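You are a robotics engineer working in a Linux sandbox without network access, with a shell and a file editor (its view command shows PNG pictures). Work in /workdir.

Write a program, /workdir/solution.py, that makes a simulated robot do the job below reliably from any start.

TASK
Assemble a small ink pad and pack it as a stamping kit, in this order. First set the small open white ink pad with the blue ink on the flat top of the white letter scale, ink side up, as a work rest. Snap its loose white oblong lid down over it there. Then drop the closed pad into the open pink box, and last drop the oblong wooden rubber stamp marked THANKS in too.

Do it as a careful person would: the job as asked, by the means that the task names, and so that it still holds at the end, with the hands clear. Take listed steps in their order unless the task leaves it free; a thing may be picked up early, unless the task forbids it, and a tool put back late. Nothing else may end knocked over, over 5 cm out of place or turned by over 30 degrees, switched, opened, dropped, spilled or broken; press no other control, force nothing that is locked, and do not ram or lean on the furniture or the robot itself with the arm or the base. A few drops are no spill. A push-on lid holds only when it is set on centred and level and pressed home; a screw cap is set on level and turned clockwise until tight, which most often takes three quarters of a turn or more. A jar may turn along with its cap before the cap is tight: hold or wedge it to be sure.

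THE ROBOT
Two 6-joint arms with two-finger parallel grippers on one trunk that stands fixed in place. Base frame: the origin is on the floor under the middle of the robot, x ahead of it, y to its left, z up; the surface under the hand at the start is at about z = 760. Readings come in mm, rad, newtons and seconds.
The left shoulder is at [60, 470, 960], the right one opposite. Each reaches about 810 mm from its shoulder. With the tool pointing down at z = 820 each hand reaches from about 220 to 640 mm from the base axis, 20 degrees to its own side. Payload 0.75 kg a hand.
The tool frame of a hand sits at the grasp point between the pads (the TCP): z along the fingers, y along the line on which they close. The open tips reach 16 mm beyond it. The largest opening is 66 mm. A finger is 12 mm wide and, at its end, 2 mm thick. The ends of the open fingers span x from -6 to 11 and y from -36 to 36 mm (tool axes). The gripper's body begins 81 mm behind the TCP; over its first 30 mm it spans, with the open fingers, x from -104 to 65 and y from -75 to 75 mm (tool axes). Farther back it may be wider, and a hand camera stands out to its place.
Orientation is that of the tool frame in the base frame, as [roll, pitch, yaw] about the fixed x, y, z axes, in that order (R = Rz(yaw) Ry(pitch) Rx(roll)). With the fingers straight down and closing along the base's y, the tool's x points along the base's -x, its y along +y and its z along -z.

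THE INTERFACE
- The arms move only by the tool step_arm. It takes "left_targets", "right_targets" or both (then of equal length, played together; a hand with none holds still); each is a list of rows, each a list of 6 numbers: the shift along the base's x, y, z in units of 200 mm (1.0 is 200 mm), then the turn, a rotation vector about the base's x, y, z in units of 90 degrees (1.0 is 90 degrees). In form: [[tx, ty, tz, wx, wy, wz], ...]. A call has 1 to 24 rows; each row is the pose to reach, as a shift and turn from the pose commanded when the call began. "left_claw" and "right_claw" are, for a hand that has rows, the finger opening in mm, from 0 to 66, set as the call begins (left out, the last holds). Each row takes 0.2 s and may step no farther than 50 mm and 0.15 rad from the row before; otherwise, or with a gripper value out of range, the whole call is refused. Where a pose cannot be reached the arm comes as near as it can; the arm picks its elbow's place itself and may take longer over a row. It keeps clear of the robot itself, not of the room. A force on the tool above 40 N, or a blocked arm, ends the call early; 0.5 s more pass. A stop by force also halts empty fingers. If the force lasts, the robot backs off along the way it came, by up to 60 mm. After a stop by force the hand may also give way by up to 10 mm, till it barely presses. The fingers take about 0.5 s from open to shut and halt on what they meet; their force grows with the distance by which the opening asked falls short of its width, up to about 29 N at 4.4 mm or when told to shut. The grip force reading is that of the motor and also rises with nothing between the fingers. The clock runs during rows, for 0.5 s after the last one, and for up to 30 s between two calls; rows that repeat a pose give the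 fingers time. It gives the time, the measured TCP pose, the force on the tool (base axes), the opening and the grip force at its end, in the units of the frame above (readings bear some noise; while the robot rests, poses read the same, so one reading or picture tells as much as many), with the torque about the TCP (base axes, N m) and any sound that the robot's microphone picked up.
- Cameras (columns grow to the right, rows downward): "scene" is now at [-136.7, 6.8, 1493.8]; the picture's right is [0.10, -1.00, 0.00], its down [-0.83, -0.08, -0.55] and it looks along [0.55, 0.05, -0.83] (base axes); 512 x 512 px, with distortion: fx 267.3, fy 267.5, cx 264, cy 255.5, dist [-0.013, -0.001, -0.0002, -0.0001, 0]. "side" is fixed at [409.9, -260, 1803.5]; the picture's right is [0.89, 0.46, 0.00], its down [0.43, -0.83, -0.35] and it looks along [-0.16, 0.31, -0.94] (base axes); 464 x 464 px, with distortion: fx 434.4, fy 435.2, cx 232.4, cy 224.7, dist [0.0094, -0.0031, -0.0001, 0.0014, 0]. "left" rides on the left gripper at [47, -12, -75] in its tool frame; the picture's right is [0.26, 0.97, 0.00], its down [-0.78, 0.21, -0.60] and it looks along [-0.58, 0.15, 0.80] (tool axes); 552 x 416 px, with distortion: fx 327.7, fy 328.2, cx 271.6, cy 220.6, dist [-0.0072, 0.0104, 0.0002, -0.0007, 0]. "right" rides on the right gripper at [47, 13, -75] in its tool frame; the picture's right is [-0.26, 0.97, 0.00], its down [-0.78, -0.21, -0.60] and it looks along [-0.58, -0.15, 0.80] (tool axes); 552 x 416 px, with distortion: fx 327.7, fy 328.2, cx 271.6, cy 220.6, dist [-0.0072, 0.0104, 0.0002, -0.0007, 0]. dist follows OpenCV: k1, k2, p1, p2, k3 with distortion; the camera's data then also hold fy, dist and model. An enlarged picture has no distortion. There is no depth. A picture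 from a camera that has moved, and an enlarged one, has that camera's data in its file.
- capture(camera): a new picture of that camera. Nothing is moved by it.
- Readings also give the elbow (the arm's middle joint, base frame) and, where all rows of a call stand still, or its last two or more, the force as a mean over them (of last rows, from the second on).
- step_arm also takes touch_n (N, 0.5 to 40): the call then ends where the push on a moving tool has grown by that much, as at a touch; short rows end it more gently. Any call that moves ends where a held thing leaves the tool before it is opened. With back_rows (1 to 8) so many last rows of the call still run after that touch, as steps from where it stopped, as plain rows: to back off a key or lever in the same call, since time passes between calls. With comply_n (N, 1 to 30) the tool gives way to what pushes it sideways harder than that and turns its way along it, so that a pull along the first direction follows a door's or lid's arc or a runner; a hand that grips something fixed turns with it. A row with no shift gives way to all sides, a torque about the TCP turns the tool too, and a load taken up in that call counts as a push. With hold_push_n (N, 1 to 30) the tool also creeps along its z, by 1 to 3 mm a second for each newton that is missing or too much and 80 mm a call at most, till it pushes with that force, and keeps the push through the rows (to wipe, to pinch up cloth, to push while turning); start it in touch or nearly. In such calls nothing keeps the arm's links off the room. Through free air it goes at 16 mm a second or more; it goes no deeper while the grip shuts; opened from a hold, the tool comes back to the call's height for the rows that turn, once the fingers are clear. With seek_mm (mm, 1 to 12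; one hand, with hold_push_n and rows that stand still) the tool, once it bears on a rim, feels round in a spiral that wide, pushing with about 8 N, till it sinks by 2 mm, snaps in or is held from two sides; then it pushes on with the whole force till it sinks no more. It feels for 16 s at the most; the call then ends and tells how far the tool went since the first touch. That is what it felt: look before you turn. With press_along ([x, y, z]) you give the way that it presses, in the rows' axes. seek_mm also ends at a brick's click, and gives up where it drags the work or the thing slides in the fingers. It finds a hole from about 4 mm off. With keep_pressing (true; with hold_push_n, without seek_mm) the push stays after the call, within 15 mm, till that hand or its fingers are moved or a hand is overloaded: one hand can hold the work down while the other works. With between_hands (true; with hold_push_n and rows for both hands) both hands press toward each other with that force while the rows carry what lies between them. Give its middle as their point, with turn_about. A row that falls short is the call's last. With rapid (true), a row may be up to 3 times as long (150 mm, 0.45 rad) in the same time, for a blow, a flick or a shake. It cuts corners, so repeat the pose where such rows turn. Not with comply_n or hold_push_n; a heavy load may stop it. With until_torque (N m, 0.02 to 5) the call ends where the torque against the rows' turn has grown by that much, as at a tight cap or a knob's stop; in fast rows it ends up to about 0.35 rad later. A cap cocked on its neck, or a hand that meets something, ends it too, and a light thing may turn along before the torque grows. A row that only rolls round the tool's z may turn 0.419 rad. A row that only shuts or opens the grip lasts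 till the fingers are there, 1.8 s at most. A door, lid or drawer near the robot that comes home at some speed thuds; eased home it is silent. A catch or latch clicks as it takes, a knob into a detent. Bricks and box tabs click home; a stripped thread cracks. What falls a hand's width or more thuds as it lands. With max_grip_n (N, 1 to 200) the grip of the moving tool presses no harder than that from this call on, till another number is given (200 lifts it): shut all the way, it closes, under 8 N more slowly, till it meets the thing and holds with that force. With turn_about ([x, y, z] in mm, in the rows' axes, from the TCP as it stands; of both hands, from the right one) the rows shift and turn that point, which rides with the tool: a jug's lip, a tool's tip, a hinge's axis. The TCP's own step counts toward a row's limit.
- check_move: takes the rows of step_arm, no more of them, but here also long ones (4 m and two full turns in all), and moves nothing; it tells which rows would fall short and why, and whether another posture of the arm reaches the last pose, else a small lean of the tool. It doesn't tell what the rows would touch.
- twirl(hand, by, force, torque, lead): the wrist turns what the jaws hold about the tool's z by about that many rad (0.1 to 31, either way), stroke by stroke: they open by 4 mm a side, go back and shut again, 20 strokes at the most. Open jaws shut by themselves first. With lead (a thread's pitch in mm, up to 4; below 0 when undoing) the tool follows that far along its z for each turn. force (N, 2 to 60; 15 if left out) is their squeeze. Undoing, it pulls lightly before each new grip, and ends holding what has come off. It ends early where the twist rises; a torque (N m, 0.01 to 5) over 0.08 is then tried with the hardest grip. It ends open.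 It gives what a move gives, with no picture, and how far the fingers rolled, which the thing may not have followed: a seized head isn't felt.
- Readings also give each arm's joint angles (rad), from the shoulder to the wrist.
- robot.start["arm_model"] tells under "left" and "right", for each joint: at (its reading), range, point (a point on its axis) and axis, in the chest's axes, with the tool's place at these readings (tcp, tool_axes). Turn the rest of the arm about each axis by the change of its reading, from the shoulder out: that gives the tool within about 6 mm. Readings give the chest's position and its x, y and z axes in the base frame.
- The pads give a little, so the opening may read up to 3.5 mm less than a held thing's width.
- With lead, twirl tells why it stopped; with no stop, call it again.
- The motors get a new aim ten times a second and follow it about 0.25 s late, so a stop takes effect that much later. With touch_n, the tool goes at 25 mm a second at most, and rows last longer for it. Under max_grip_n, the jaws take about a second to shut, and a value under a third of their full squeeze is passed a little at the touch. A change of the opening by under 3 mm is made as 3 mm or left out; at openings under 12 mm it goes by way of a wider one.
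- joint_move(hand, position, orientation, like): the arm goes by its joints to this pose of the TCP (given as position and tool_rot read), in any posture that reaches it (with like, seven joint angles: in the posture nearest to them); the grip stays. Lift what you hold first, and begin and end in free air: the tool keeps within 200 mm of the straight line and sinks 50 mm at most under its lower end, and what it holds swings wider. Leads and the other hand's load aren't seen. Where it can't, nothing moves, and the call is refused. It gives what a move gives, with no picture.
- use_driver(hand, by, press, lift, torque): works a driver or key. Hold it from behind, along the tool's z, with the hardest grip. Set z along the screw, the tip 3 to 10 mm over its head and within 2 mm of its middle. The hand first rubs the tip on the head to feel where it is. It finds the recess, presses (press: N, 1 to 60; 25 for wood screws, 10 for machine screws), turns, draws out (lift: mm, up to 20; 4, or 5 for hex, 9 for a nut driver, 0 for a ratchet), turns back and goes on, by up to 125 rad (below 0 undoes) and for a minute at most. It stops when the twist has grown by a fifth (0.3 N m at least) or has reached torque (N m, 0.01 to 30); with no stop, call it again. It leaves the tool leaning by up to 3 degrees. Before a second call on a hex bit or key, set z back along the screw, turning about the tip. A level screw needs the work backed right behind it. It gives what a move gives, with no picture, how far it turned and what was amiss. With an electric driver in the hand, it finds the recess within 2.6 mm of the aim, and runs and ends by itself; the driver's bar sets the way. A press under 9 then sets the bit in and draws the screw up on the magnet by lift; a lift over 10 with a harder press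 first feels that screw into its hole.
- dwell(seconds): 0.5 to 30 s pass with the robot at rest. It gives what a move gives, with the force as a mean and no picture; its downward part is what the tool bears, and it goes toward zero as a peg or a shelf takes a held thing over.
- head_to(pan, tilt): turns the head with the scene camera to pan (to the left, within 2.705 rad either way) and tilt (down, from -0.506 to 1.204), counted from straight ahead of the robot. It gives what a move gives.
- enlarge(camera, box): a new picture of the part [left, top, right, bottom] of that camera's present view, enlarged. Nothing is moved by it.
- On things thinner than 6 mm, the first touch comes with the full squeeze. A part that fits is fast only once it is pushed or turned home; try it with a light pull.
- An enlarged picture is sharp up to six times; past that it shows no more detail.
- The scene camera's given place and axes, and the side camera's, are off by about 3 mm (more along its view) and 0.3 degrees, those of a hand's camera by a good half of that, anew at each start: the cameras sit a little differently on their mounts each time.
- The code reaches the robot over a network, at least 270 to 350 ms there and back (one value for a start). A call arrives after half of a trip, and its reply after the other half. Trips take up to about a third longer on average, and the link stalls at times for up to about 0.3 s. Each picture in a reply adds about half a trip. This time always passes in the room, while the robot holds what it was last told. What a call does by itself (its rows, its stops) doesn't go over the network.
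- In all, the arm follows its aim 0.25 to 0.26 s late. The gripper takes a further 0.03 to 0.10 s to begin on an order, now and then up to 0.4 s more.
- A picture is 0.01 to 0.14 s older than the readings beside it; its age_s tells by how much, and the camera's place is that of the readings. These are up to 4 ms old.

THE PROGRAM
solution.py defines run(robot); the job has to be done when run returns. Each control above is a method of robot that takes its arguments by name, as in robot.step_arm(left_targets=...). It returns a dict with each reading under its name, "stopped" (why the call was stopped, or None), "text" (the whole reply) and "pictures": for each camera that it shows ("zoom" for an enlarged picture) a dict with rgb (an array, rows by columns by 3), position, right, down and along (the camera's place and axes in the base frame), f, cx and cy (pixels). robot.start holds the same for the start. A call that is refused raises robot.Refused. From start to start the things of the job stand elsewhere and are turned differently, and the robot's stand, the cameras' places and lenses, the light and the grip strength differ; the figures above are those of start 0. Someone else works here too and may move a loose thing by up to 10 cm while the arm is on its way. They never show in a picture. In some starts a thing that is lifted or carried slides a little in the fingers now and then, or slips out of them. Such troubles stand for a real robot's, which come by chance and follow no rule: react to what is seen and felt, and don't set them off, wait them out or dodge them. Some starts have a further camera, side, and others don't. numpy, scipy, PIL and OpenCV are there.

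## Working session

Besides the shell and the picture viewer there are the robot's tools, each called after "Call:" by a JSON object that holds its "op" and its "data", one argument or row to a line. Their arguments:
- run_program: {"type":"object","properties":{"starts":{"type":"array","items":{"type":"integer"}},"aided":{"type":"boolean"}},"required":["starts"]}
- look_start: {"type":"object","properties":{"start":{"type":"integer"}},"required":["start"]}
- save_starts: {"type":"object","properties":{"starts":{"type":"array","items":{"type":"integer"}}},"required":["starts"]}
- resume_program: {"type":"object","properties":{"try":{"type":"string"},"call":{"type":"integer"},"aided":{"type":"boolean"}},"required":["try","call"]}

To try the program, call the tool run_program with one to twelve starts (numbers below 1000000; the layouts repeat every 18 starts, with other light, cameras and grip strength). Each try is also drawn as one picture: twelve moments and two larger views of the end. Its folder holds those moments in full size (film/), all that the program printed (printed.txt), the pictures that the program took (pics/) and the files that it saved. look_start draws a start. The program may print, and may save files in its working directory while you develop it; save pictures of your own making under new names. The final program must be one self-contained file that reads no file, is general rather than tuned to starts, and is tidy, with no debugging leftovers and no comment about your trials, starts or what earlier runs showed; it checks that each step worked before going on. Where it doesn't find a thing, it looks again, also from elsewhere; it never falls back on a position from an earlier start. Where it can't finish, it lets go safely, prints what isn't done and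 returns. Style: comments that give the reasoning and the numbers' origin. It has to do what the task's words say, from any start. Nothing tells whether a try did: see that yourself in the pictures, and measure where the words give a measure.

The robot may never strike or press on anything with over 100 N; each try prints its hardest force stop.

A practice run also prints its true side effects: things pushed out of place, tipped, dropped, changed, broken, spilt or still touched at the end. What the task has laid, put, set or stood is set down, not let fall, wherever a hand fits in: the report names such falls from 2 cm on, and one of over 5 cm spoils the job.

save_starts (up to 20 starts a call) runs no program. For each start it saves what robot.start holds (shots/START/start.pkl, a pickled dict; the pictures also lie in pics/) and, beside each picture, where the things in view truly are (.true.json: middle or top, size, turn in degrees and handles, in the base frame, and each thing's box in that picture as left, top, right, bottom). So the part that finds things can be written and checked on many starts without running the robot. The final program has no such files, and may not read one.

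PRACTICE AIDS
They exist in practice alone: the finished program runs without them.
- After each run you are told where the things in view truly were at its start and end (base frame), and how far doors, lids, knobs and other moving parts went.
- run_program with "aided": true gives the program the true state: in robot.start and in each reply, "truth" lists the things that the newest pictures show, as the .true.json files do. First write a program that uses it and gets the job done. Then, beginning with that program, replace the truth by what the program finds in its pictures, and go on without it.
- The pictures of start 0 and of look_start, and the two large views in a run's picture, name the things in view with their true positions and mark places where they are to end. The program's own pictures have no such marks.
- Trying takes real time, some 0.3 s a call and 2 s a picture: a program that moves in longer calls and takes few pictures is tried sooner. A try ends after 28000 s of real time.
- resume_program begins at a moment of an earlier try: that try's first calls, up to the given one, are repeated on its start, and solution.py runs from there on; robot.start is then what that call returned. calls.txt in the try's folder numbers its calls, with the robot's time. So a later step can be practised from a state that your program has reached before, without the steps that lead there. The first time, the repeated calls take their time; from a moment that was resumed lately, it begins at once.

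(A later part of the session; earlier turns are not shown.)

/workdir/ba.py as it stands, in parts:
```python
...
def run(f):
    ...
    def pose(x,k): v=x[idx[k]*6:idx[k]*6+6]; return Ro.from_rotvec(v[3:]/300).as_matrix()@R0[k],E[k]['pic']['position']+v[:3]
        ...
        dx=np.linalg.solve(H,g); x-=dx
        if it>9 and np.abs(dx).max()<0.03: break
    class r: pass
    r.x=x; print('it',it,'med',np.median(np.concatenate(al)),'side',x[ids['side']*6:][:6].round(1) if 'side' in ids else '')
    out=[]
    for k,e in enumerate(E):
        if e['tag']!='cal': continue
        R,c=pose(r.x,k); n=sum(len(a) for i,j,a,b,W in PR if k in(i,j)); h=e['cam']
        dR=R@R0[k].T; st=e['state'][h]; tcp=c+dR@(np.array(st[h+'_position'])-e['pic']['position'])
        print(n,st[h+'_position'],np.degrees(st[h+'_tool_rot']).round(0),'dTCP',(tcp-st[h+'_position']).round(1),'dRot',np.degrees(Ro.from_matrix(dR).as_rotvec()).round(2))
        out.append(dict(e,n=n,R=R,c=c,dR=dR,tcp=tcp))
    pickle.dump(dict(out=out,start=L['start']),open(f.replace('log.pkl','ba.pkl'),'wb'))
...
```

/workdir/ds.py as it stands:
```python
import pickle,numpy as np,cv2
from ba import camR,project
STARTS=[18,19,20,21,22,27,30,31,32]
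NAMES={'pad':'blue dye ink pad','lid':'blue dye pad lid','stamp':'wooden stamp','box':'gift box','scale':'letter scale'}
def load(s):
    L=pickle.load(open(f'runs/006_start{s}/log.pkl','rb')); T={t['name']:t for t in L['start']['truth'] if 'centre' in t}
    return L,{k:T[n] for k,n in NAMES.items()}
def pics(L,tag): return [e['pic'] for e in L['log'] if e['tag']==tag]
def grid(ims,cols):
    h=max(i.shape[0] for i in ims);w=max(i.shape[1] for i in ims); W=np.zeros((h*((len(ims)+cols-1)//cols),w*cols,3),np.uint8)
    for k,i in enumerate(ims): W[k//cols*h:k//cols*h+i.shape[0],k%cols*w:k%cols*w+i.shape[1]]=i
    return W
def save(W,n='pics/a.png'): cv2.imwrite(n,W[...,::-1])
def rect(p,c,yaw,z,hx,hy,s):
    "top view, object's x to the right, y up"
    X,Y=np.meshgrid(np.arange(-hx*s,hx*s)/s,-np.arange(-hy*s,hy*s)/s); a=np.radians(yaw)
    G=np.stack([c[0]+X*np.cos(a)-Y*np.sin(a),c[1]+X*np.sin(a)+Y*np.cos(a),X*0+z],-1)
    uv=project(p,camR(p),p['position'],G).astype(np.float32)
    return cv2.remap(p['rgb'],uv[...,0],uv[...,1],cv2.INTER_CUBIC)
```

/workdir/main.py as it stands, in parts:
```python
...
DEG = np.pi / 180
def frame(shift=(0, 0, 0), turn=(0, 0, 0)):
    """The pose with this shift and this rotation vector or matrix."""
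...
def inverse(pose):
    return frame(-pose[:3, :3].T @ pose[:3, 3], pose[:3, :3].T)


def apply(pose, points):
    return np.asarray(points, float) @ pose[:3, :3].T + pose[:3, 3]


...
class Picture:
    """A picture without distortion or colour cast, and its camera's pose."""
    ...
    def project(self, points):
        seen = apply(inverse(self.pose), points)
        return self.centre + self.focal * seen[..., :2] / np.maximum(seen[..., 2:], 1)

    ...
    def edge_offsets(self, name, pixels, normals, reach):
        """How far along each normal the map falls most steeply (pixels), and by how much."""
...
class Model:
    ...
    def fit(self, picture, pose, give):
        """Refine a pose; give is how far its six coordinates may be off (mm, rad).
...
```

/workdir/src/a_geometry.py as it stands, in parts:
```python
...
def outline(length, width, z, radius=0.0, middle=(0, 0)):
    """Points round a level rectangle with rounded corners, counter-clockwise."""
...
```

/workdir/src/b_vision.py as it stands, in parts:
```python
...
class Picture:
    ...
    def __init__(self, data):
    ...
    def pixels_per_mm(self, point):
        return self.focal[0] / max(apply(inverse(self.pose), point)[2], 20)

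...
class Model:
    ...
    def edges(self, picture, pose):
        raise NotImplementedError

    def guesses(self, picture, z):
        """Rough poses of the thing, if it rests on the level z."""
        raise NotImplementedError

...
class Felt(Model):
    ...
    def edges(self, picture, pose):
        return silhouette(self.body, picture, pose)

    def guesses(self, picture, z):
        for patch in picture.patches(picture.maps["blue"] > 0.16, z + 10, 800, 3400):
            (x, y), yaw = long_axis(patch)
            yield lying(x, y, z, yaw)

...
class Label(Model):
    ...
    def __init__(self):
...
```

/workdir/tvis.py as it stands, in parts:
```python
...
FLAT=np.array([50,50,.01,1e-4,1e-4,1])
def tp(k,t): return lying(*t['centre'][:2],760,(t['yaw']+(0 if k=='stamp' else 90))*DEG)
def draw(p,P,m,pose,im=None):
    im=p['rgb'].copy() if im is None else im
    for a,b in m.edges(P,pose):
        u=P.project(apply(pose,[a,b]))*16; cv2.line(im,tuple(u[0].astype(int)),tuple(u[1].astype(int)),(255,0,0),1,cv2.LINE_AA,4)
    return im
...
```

View /workdir/pics/a.png

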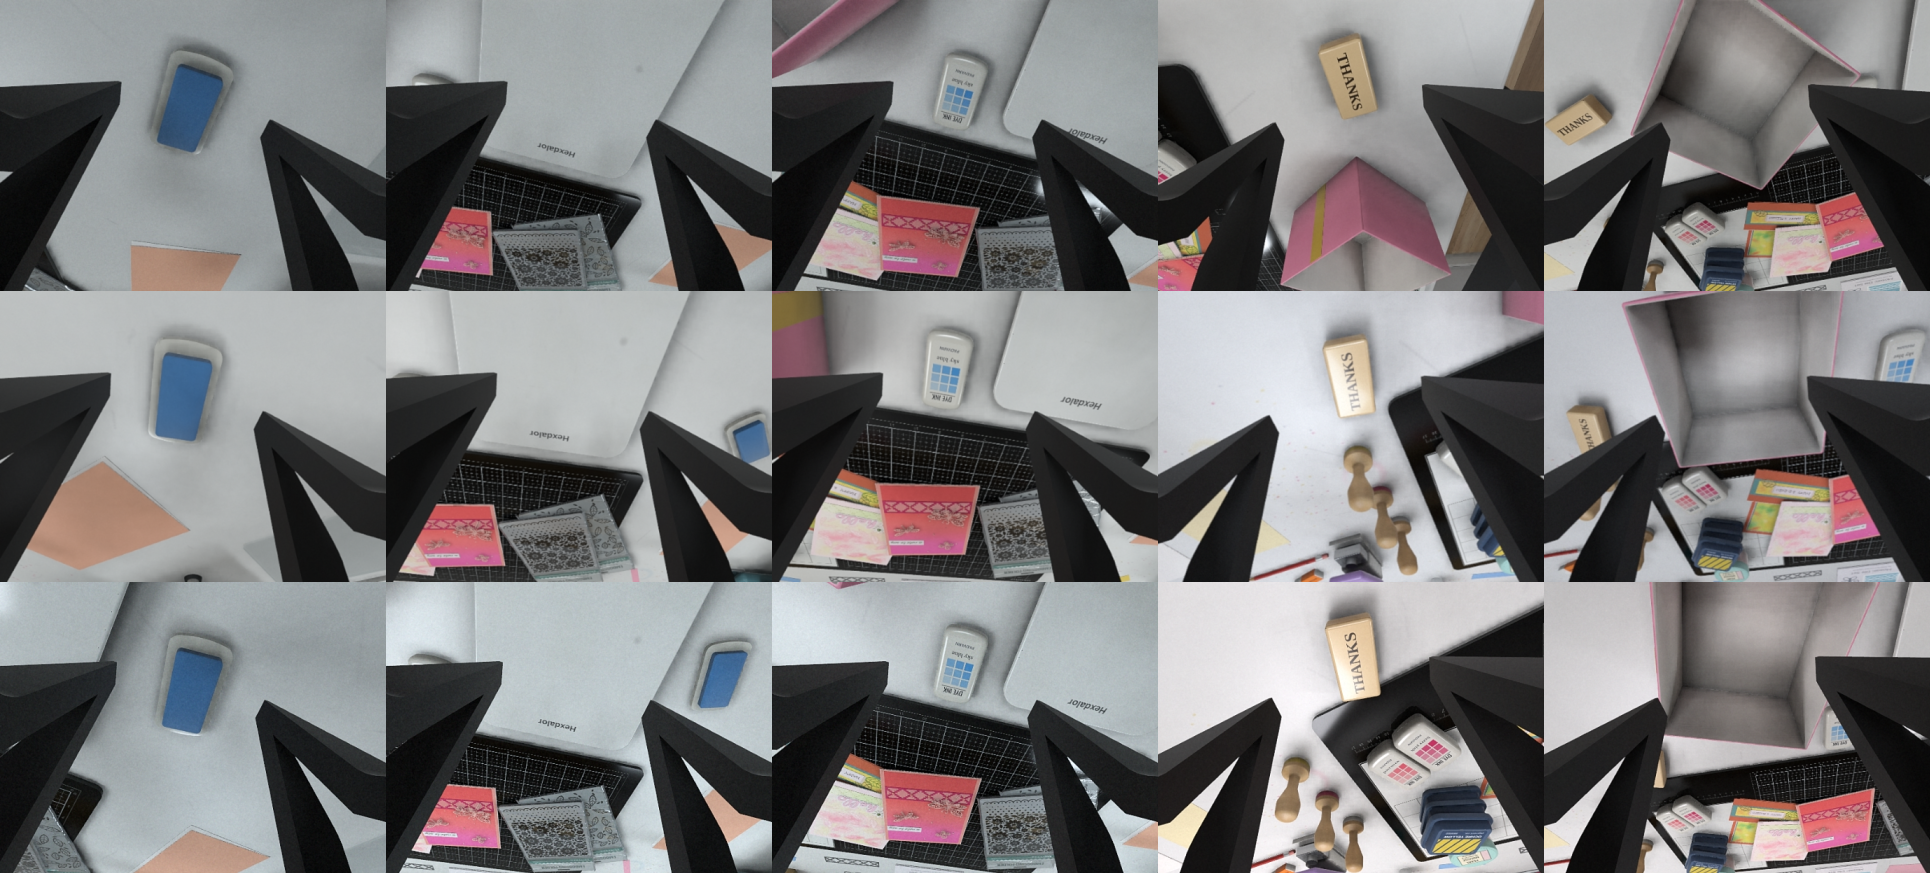

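```bash
cd /workdir && cat > t1.py <<'E'
from ds import *
L=pickle.load(open('runs/007_start0/log.pkl','rb'))
ims=[]
for e in L['log']:
    if e['tag']=='fing':
        print(e['state']['left']['left_gripper_width'], e['pic']['position'], e['pic']['right'], list(e['pic'].keys()))
        im=e['pic']['rgb']; im=(255*(im/255.)**0.5).astype(np.uint8)
        ims.append(cv2.resize(im[70:300,60:490],None,fx=2,fy=2,interpolation=cv2.INTER_CUBIC))
save(grid(ims[:4],2))
print(L['start']['arm_model']['left'], L['start']['chest axes'])
E
python3 t1.py; sed -n 1,12p runs/007_start0/calls.txt | cut -c1-300
```

```text
66.1 [320.3 161.1 896.2] [-0.2644  0.9642  0.0201] ['position', 'right', 'down', 'along', 'f', 'cx', 'cy', 'fy', 'dist', 'model', 'age_s', 'rgb']
49.9 [319.9 160.8 895.8] [-0.2607  0.9653  0.0143] ['position', 'right', 'down', 'along', 'f', 'cx', 'cy', 'fy', 'dist', 'model', 'age_s', 'rgb']
38.9 [319.4 160.7 896. ] [-0.2578  0.9661  0.0147] ['position', 'right', 'down', 'along', 'f', 'cx', 'cy', 'fy', 'dist', 'model', 'age_s', 'rgb']
20.0 [319.4 160.8 896.2] [-0.2573  0.9662  0.015 ] ['position', 'right', 'down', 'along', 'f', 'cx', 'cy', 'fy', 'dist', 'model', 'age_s', 'rgb']
0.0 [319.  160.9 896.9] [-0.2585  0.9658  0.0175] ['position', 'right', 'down', 'along', 'f', 'cx', 'cy', 'fy', 'dist', 'model', 'age_s', 'rgb']
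{'at': [0.86411, 0.06842, 0.0, 1.26135, 0.00227, 1.82282, 0.86219], 'range': [[-3.05433, 3.05433], [-1.81514, 1.22173], [0.0, 0.0], [0.03491, 3.10669], [-3.05433, 3.05433], [-1.8326, 2.19911], [-3.05433, 3.05433]], 'point': [[60.0, 470.0, -48.1], [60.0, 470.0, 0.0], [60.0, 470.0, 0.0], [111.9, 409.2, 295.2], [238.0, 261.5, 343.0], [301.0, 187.7, 366.9], [300.1, 188.4, 262.1]], 'axis': [[0.0, 0.0, -1.0], [0.7606, 0.6493, 0.0], [0.0, 0.0, 0.0], [0.7606, 0.6493, 0.0], [-0.6305, 0.7386, -0.2388], [0.7609, 0.6488, -0.0022], [0.0087, -0.0068, 0.9999]], 'slides': [False, False, False, False, False, False, False], 'tcp': [299.4, 189.0, 167.2], 'tool_axes': [[-1.0, 0.0017, 0.0079], [0.0017, 1.0, 0.0068], [-0.0079, 0.0068, -0.9999]]} [[1.0, -0.0002, 0.0], [0.0002, 1.0, 0.0], [0.0, 0.0, 1.0]]
1 3.6 s step_arm
2 6.8 s step_arm
3 7.2 s enlarge
4 9.6 s step_arm
5 10.0 s enlarge
6 14.5 s step_arm
7 14.8 s enlarge
8 19.9 s step_arm
9 20.4 s capture
10 22.6 s step_arm
11 23.0 s capture
12 25.1 s step_arm
```

View /workdir/pics/a.png

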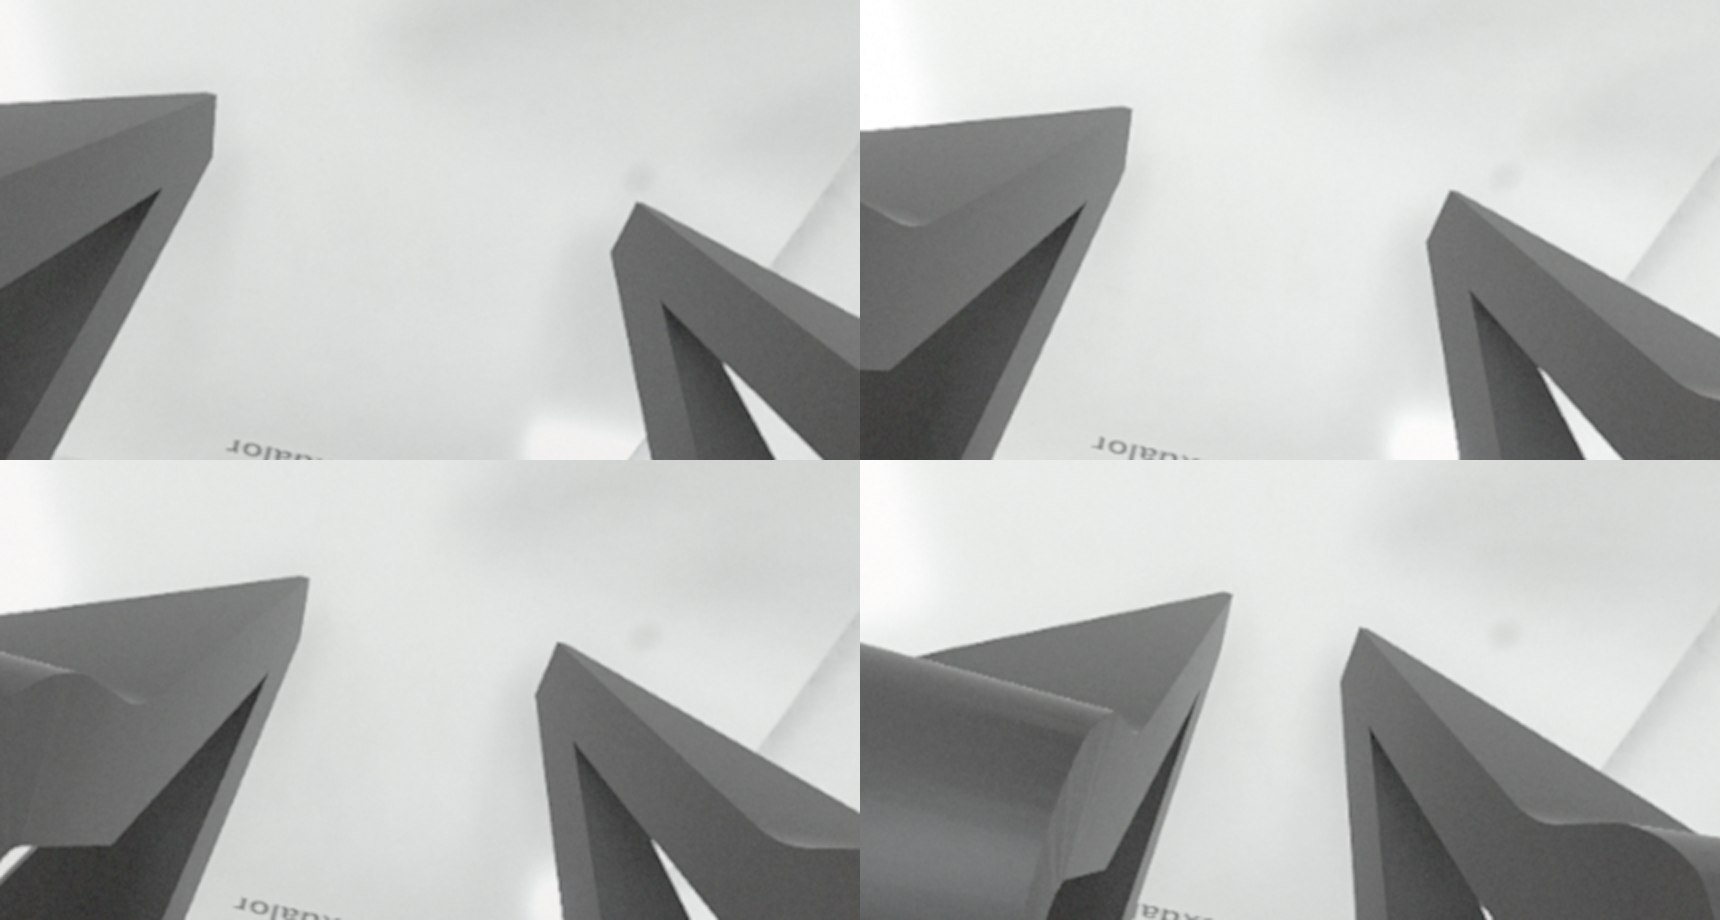

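```bash
cd /workdir && cat > fing.py <<'E'
from ds import *
from main import *
np.set_printoptions(linewidth=200,suppress=True,precision=2)
def toolpose(st,h): return frame(st[h+'_position'],Rotation.from_euler('xyz',st[h+'_tool_rot']).as_matrix())
V=[] # picture(with pose in tool frame), width, camera id
L=pickle.load(open('runs/007_start0/log.pkl','rb'))
def mount(L,h): return inverse(toolpose(L['start'],h))@Picture(L['start']['pictures'][h]).pose
for e in L['log']:
    if e['tag']=='fing' and e['state']['left']['left_gripper_width']>30:
        P=Picture(e['pic']); P.pose=mount(L,'left'); V.append((P,e['state']['left']['left_gripper_width'],0))
print(mount(L,'left'),mount(L,'right'))
n=1
for s in STARTS:
    L,T=load(s)
    for h,tag in(('left','hpad'),('right','hstamp')):
        e=[e for e in L['log'] if e['tag']==tag][-1]
        P=Picture(e['pic']); P.pose=mount(L,h); V.append((P,e['state'][h][h+'_gripper_width'],n)); n+=1
# initial polyline from hand-read pixels (opening 66): outer, tip, knee, inner for both fingers
A=np.array([[60,122],[168,117],[166,148],[87,299]]);B=np.array([[490,229],[378,171],[365,196],[385,299]])
P0=V[0][0]
def tri(a,b):
    r=least_squares(lambda X:np.r_[P0.project(np.array([X[0],-33-X[1],X[2]]))-a,P0.project(np.array([X[0],33+X[1],X[2]]))-b],[10,0,0]); return r.x
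print(tri(A[1],B[1]),tri(A[2],B[2]))
X=np.array([[22,16,-14],tri(A[1],B[1]),tri(A[2],B[2]),[20,1,-22]],float)
def segs(X,w):
    a=X+[0,w/2,0]; b=a*[1,-1,1]
    return [(a[i+1],a[i]) for i in range(3)]+[(b[i],b[i+1]) for i in range(3)]
def pts(X,w):
    S=segs(X,w); t=np.linspace(.15,.85,8)[:,None]
    return np.vstack([a+(b-a)*t for a,b in S]),np.vstack([np.tile((b-a)/np.linalg.norm(b-a),(8,1)) for a,b in S])
M=np.zeros((n,6))
for it,reach in enumerate([25,20,15,10,6,4,3,2]):
    obs=[]
    for P,w,c in V:
        p,d=pts(X,w); T=frame(M[c,:3],M[c,3:]); u=P.project(apply(T,p)); al=P.project(apply(T,p+d))-u; nn=al[:,::-1]*(-1,1)/np.linalg.norm(al,axis=1)[:,None]
        off,fall=P.edge_offsets('dark',u,nn,reach)
        if it==0 and c==0: print(fall.round(1))
        obs.append((u+nn*off[:,None],nn,fall>0.25))
    def res(x):
        X_=x[:12].reshape(4,3);M_=x[12:].reshape(n,6); r=[]
        for (P,w,c),(u,nn,ok) in zip(V,obs):
            r.append(((P.project(apply(frame(M_[c,:3],M_[c,3:]),pts(X_,w)[0]))-u)*nn).sum(1)*ok)
        return np.r_[np.concatenate(r),(M_/[1.5,1.5,1.5,.003,.003,.003]).ravel()*.5,(X_[0,2]+14),(X_[3,2]+22)]
    r=least_squares(res,np.r_[X.ravel(),M.ravel()],loss='soft_l1',f_scale=max(.3,reach/6),max_nfev=12,x_scale='jac')
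    X=r.x[:12].reshape(4,3);M=r.x[12:].reshape(n,6); print(reach,np.median(np.abs(r.fun)),np.mean([o[2].mean() for o in obs]))
print(X); print(np.c_[M[:,:3],M[:,3:]/DEG]); print(M.std(0))
E
time python3 fing.py
```

```text
[[  0.26  -0.77  -0.58  46.76]
 [  0.97   0.21   0.15 -13.08]
 [  0.    -0.6    0.8  -75.17]
 [  0.     0.     0.     1.  ]] [[ -0.26  -0.78  -0.58  47.82]
 [  0.97  -0.21  -0.15  13.12]
 [ -0.    -0.6    0.8  -75.2 ]
 [  0.     0.     0.     1.  ]]
[ 5.53  1.71 22.92] [-4.6   1.51 22.6 ]
[ 0.   0.   0.   0.   0.   0.   0.   0.   0.  -0.   0.   0.   0.  -0.   0.   0.   0.6  0.7  0.7  0.6  0.6  0.6  0.6  0.4  0.   0.   0.   0.   0.   0.   0.   0.   0.   0.   0.   0.  -0.   0.   0.
  0.   0.2  0.1  0.   0.1  0.5  0.6  0.6  0.6]
[ 0.   0.   0.   0.   0.   0.   0.   0.  -0.  -0.  -0.   0.   0.   0.   0.   0.   0.7  0.7  0.7  0.6  0.6  0.6  0.6  0.3  0.   0.   0.   0.   0.   0.   0.   0.   0.1  0.   0.   0.   0.   0.  -0.
  0.   0.2  0.2  0.2  0.1  0.1  0.4  0.6  0.6]
[ 0.   0.   0.   0.1  0.   0.   0.   0.   0.   0.   0.  -0.   0.   0.   0.   0.   0.6  0.7  0.6  0.6  0.6  0.6  0.5  0.3  0.   0.   0.   0.   0.   0.   0.   0.   0.2  0.1 -0.   0.  -0.  -0.   0.
 -0.   0.2  0.2  0.2  0.2  0.2  0.2  0.1  0.3]
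25 0.0 0.2123015873015873
20 0.0 0.22321428571428573
15 0.0 0.22222222222222224
10 0.0 0.1597222222222222
6 0.0 0.130952380952381
4 0.0 0.13492063492063494
3 0.0 0.14484126984126985
2 0.0 0.13690476190476195
[[  25.19 -634.77  -14.  ]
 [  -9.75 -213.03   58.29]
 [   1.61  -12.81   50.05]
 [  20.41    5.22  -22.44]]
[[-0.54 -2.01  0.68 -0.26 -0.08  0.65]
 [ 0.77 -0.19  0.36 -0.08 -0.02  0.1 ]
 [-1.59  2.4  -1.54  0.05 -0.03 -0.05]
 [ 0.13 -3.48 -0.47 -0.01 -0.01 -0.16]
 [-2.1   0.98 -0.58  0.04 -0.01 -0.03]
 [ 0.42 -0.41 -7.31 -0.16 -0.03  0.15]
 [ 0.88  0.82 -0.11  0.03  0.03 -0.04]
 [ 0.55 -3.44 -0.02 -0.07  0.05  0.14]
 [ 1.74  2.    0.5   0.12  0.11 -0.32]
 [-0.6  -2.84  0.23 -0.01 -0.01 -0.09]
 [-1.17  0.94  1.59  0.01  0.01 -0.01]
 [-0.95 -3.   -0.61  0.01  0.04 -0.08]
 [-1.65  3.16 -0.27 -0.04  0.    0.2 ]
 [ 0.68 -6.29  0.22  0.02  0.04 -0.76]
 [-0.38  1.61 -0.09  0.02  0.02 -0.03]
 [ 0.53  0.08 -0.18 -0.    0.03 -0.  ]
 [-0.69 -4.02 -0.44  0.03  0.06  0.  ]
 [-0.56 -1.63 -0.54 -0.02  0.04  0.05]
 [ 0.47  1.33 -0.17  0.04  0.   -0.05]]
[0.99 2.51 1.73 0.   0.   0.  ]
real	0m19.431s
user	0m25.781s
sys	0m0.388s
```

```bash
cd /workdir && python3 - <<'E'
s=open('fing.py').read()
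s=s.replace("X=np.array([[22,16,-14],tri(A[1],B[1]),tri(A[2],B[2]),[20,1,-22]],float)","""def tri0(a,b):
    r=least_squares(lambda X:np.r_[P0.project(np.array([X[0],-33,X[1]]))-a,P0.project(np.array([X[0],33,X[1]]))-b],[10,0]); return [r.x[0],0,r.x[1]]
def line(p,a0,a1,b0,b1,z):
    def d(u,a,b): v=(b-a)/np.linalg.norm(b-a); return (u-a)@[v[1],-v[0]]
    r=least_squares(lambda X:[d(P0.project(np.array([X[0],-33-X[1],z])),a0,a1),d(P0.project(np.array([X[0],33+X[1],z])),b0,b1)],[10,5]); return [*r.x,z]
X=np.array([line(0,A[1],A[0],B[1],B[0],0),tri0(A[1],B[1]),tri0(A[2],B[2]),line(0,A[2],A[3],B[2],B[3],-10)]); print(X)""")
s=s.replace("(X_[0,2]+14),(X_[3,2]+22)","(X_[0,2]),(X_[3,2]+10)").replace("if it==0 and c==0: print(fall.round(1))","if it==0 and c==0 and w>60: print(fall.round(1))").replace("[25,20,15,10,6,4,3,2]","[14,12,10,6,4,3,2]")
open('fing.py','w').write(s)
E
time python3 fing.py
```

```text
[[  0.26  -0.77  -0.58  46.76]
 [  0.97   0.21   0.15 -13.08]
 [  0.    -0.6    0.8  -75.17]
 [  0.     0.     0.     1.  ]] [[ -0.26  -0.78  -0.58  47.82]
 [  0.97  -0.21  -0.15  13.12]
 [ -0.    -0.6    0.8  -75.2 ]
 [  0.     0.     0.     1.  ]]
[ 5.53  1.71 22.92] [-4.6   1.51 22.6 ]
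[[  9.36  15.51   0.  ]
 [  7.42   0.    18.47]
 [ -2.52   0.    18.66]
 [-16.31   4.57 -10.  ]]
[ 0.  0.  0.  0.  0.  0.  0. -0.  0. -0. -0. -0. -0. -0.  0.  0. -0. -0.  0.  0. -0.  0.  0.  0.  0.  0. -0. -0. -0.  0.  0.  0.  0.  0.  0. -0. -0. -0. -0.  0. -0.  0. -0. -0. -0.  0. -0. -0.]
14 0.0 0.006944444444444443
12 0.0 0.006944444444444445
10 0.0 0.003968253968253968
6 0.0 0.015873015873015876
4 0.0 0.011904761904761904
3 0.0 0.013888888888888886
2 0.0 0.018849206349206348
[[  1.39   1.45  -0.  ]
 [  9.19   2.71  18.67]
 [-26.66   8.    52.71]
 [ 12.03 -20.08 -10.  ]]
[[ 0.   -0.   -0.    0.    0.    0.  ]
 [-0.   -0.   -0.    0.   -0.    0.  ]
 [ 0.    0.    0.    0.   -0.    0.  ]
 [-0.    0.    0.    0.   -0.    0.  ]
 [-0.    0.   -0.   -0.    0.   -0.  ]
 [-0.    0.   -0.    0.   -0.   -0.  ]
 [-0.    0.    0.    0.    0.   -0.  ]
 [ 0.04 -0.31 -0.03  0.02  0.   -0.01]
 [-0.07 -0.48  0.07  0.01 -0.   -0.  ]
 [-0.   -0.    0.   -0.   -0.   -0.  ]
 [ 0.   -0.    0.    0.    0.    0.  ]
 [-0.01 -0.04 -0.01  0.   -0.   -0.  ]
 [-0.   -0.   -0.    0.   -0.   -0.  ]
 [ 0.07 -0.37 -0.08 -0.01 -0.    0.01]
 [ 0.   -0.   -0.   -0.   -0.   -0.  ]
 [-0.13  1.42  0.13 -0.01 -0.    0.  ]
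 [ 0.1   0.63 -0.1  -0.    0.   -0.  ]
 [ 0.    0.   -0.   -0.    0.   -0.  ]
 [ 0.    0.    0.    0.    0.   -0.  ]]
[0.04 0.39 0.05 0.   0.   0.  ]
real	0m18.791s
user	0m24.870s
sys	0m0.315s
```

```bash
cd /workdir && sed -i 's/return \[(a\[i+1\],a\[i\]) for i in range(3)\]+\[(b\[i\],b\[i+1\]) for i in range(3)\]/return [(a[i],a[i+1]) for i in range(3)]+[(b[i+1],b[i]) for i in range(3)]/' fing.py && time python3 fing.py | tail -36
```

```text
[[  9.36  15.51   0.  ]
 [  7.42   0.    18.47]
 [ -2.52   0.    18.66]
 [-16.31   4.57 -10.  ]]
[0.7 0.7 0.7 0.7 0.7 0.7 0.7 0.6 0.7 0.7 0.7 0.7 0.7 0.7 0.7 0.7 0.6 0.6 0.6 0.6 0.6 0.6 0.7 0.7 0.6 0.6 0.6 0.7 0.7 0.7 0.7 0.8 0.7 0.7 0.7 0.6 0.7 0.7 0.7 0.7 0.7 0.7 0.7 0.6 0.6 0.6 0.6 0.6]
14 0.08854623159732358 0.9474206349206349
12 0.08006192157141516 0.9553571428571429
10 0.07565231956087244 0.9553571428571429
6 0.06888872161527759 0.9513888888888887
4 0.06666487535017088 0.9494047619047621
3 0.06585608774962051 0.9494047619047621
2 0.06397169243789776 0.9464285714285714
[[ 11.8    8.87   0.  ]
 [  8.53   0.44  17.45]
 [ -1.62   0.15  16.76]
 [-10.9    2.62 -10.  ]]
[[-1.02 -0.57  2.15 -0.07 -0.04  0.23]
 [ 0.96  1.76  1.13 -0.08 -0.03  0.16]
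 [-2.47  0.    1.71  0.04 -0.03 -0.4 ]
 [ 0.5  -1.69 -0.66  0.02  0.02  0.06]
 [-1.5  -1.17 -1.64  0.05 -0.03 -0.33]
 [-3.17  1.78  3.64  0.01 -0.01  0.03]
 [ 1.4  -1.42 -0.12  0.02  0.01 -0.28]
 [ 2.24 -2.41 -3.76 -0.02  0.    0.13]
 [ 2.7   0.98 -1.16  0.1  -0.03 -0.18]
 [ 0.55 -0.66 -2.1  -0.02  0.01  0.3 ]
 [-0.38 -0.43 -0.68  0.02  0.02 -0.09]
 [-1.4  -1.05  1.47  0.01  0.    0.06]
 [-0.98  0.77 -1.92  0.05  0.   -0.31]
 [ 1.23 -3.19 -0.17  0.05  0.01  0.19]
 [ 0.18 -0.26 -0.42 -0.01  0.03 -0.22]
 [ 0.92 -0.8   1.92 -0.02  0.03  0.15]
 [-1.65 -2.11  6.58  0.09  0.04  0.08]
 [ 0.61 -0.27 -3.32  0.06 -0.    0.02]
 [-0.3  -1.    3.14  0.04 -0.   -0.28]]
[1.52 1.28 2.49 0.   0.   0.  ]
real	0m17.840s
user	0m22.839s
sys	0m0.347s
```

```bash
cd /workdir && cat > t1.py <<'E'
from tvis import *
ims=[];FREE=np.array([50,50,50,.1,.1,1])
for s in (18,19,31):
    L,T=load(s)
    for tag in ('zstamp','stamp'):
        p=pics(L,tag)[0]; P=Picture(p); m=M['stamp']
        g=list(m.guesses(P,760))+[tp('stamp',T['stamp'])]
        f=sorted([m.fit(P,x,FREE if tag=='zstamp' else FLAT) for x in g],key=lambda a:-a[1])[0]
        u=P.project(apply(f[0],[0,0,12])).astype(int); w=150 if tag=='zstamp' else 60
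        im=draw(p,P,m,f[0]); im=cv2.copyMakeBorder(im,w,w,w,w,0)[u[1]:u[1]+2*w,u[0]:u[0]+2*w]
        mp=cv2.copyMakeBorder(np.clip(P.maps['wood']*600+60,0,255).astype(np.uint8),w,w,w,w,0)[u[1]:u[1]+2*w,u[0]:u[0]+2*w]
        ims+=[cv2.resize(im,(450,450),interpolation=cv2.INTER_CUBIC),cv2.resize(np.dstack([mp]*3),(450,450))]; print(s,tag,f[1],len(g))
save(grid(ims,4))
E
python3 t1.py
```

```text
18 zstamp 1.0 5
18 stamp 0.7323943661971831 13
19 zstamp 1.0 5
19 stamp 0.7676056338028169 25
31 zstamp 1.0 5
31 stamp 0.8591549295774648 13
```

View /workdir/pics/a.png

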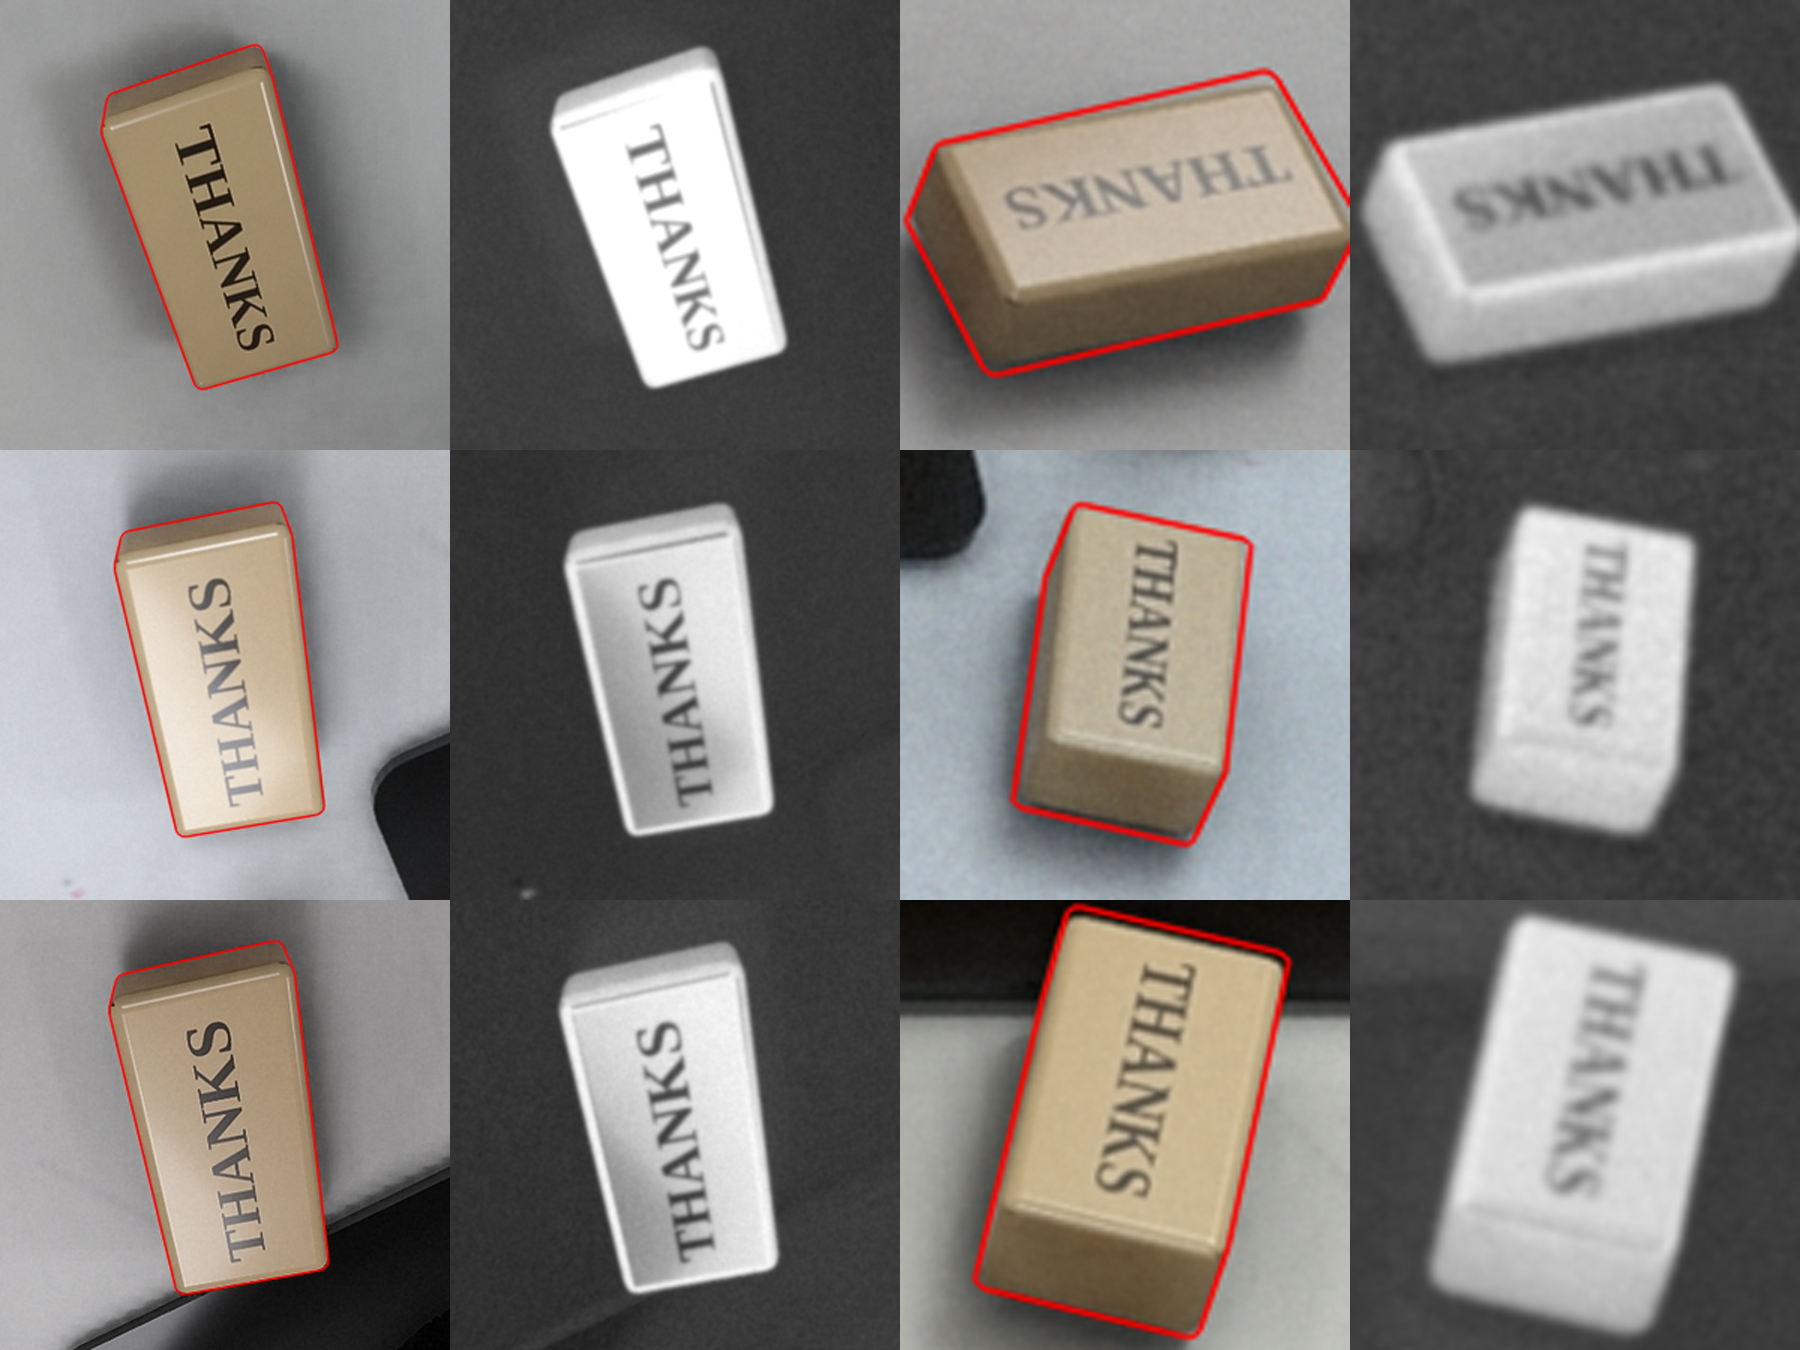

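```bash
cd /workdir && cat > dims.py <<'E'
from tvis import *
import sys
np.set_printoptions(precision=2)
FREE=np.array([50,50,50,.1,.1,1])
def resid(m,P,pose):
    r=[]
    pts,ways=[],[]
    for a,b in m.edges(P,pose):
        c=int(np.linalg.norm(b-a)/m.spacing); pts+=[a+(b-a)*(k+1)/(c+1) for k in range(c)]; ways+=[(b-a)/np.linalg.norm(b-a)]*c
    pts,ways=np.array(pts),np.array(ways); u=P.project(apply(pose,pts)); al=P.project(apply(pose,pts+ways))-u; nn=al[:,::-1]*(-1,1)/np.linalg.norm(al,axis=1)[:,None]
    off,f=P.edge_offsets(m.colour,u,nn,max(3,1.5*P.pixels_per_mm(pose[:3,3])))
    return np.mean(np.log1p((off/0.5)**2))
def tune(k,tags,setp,x0,step,rounds=3):
    m=M[k]; V=[]; setp(m,x0)
    for s in STARTS:
        L,T=load(s)
        for tag in tags:
            P=Picture(pics(L,tag)[0]); give=FREE if tag[0]=='z' else FLAT
            g=list(m.guesses(P,760))+[tp(k,T[k])]
            f=sorted([m.fit(P,x,give) for x in g],key=lambda a:-a[1])[0]; V.append((P,f[0],give))
            P.maps={m.colour:P.maps[m.colour]}
    m.reach=2
    def cost(x):
        setp(m,x); return np.mean([resid(m,P,m.fit(P,p,g)[0]) for P,p,g in V])
    x=np.array(x0,float); step=np.array(step,float); best=cost(x); print(k,x,best)
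    for r in range(rounds):
        for i in range(len(x)):
            for sg in(1,-1):
                ok=False
                while step[i]:
                    y=x.copy(); y[i]+=sg*step[i]; c=cost(y)
                    if c<best-1e-4: x,best,ok=y,c,True
                    else: break
                if ok: break
        step/=2; print(k,x,round(best,3),flush=True)
def blk(m,x): m.body=np.vstack([outline(x[0]-i,x[1]-i,z,radius=2) for z,i in((x[2],2*x[4]),(x[2]+x[4],0),(x[3]-x[4],0),(x[3],2*x[4]))])
def felt(m,x): m.body=np.vstack([outline(x[0],x[1],z,radius=x[4]) for z in(x[2],x[3])])
def lab(m,x): m.pitch,m.square=x; m.__init__()
def pan(m,x): m.display=np.array(x[:2]); m.display_size=tuple(x[2:4]); m.button=np.array([-86,-55.])
if 'b' in sys.argv:
    tune('stamp',['stamp','zstamp'],blk,[62,34,6,25,1.5],[1,1,1,0,.5])
    tune('scale',['scale'],pan,[-84,0,28,60],[1,1,1,1])
if 'f' in sys.argv:
    tune('pad',['pad','zpad'],felt,[55,28,6.5,13,3],[.4,.4,.8,0,.8])
    tune('lid',['lid','zlid'],lab,[8.5,7.1],[.1,.1])
E
export OMP_NUM_THREADS=1; (python3 dims.py b > o1.txt &  python3 dims.py f > o2.txt; wait); cat o1.txt o2.txt
```

```text
stamp [62.  34.   6.  25.   1.5] 0.5135676845794518
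stamp [62.  34.   5.  25.   1.5] 0.398
stamp [62.  33.5  4.5 25.   1.5] 0.372
stamp [61.25 33.5   4.25 25.    1.5 ] 0.198
scale [-84.   0.  28.  60.] 1.6220939692923695
scale [-85.   0.  29.  60.] 1.454
scale [-84.    0.   29.5  60. ] 1.363
scale [-84.    0.   29.5  60. ] 1.363
pad [55.  28.   6.5 13.   3. ] 0.1570775101176366
pad [54.6 28.   6.5 13.   3. ] 0.15
pad [54.8 27.8  6.9 13.   3. ] 0.109
pad [54.8 27.9  6.9 13.   3. ] 0.097
lid [8.5 7.1] 0.2757258997658361
lid [8.5 7.1] 0.276
lid [8.45 7.05] 0.269
lid [8.42 7.05] 0.268
```

```bash
cd /workdir && cat > t1.py <<'E'
from tvis import *
ims=[]
for s in STARTS:
    L,T=load(s); p=pics(L,'scale')[0]
    ims.append(rect(p,np.add(T['scale']['centre'][:2],[-75,0]),-90,778,100,45,3))
save(grid(ims,3))
E
python3 t1.py
```

```text
(no output)
```

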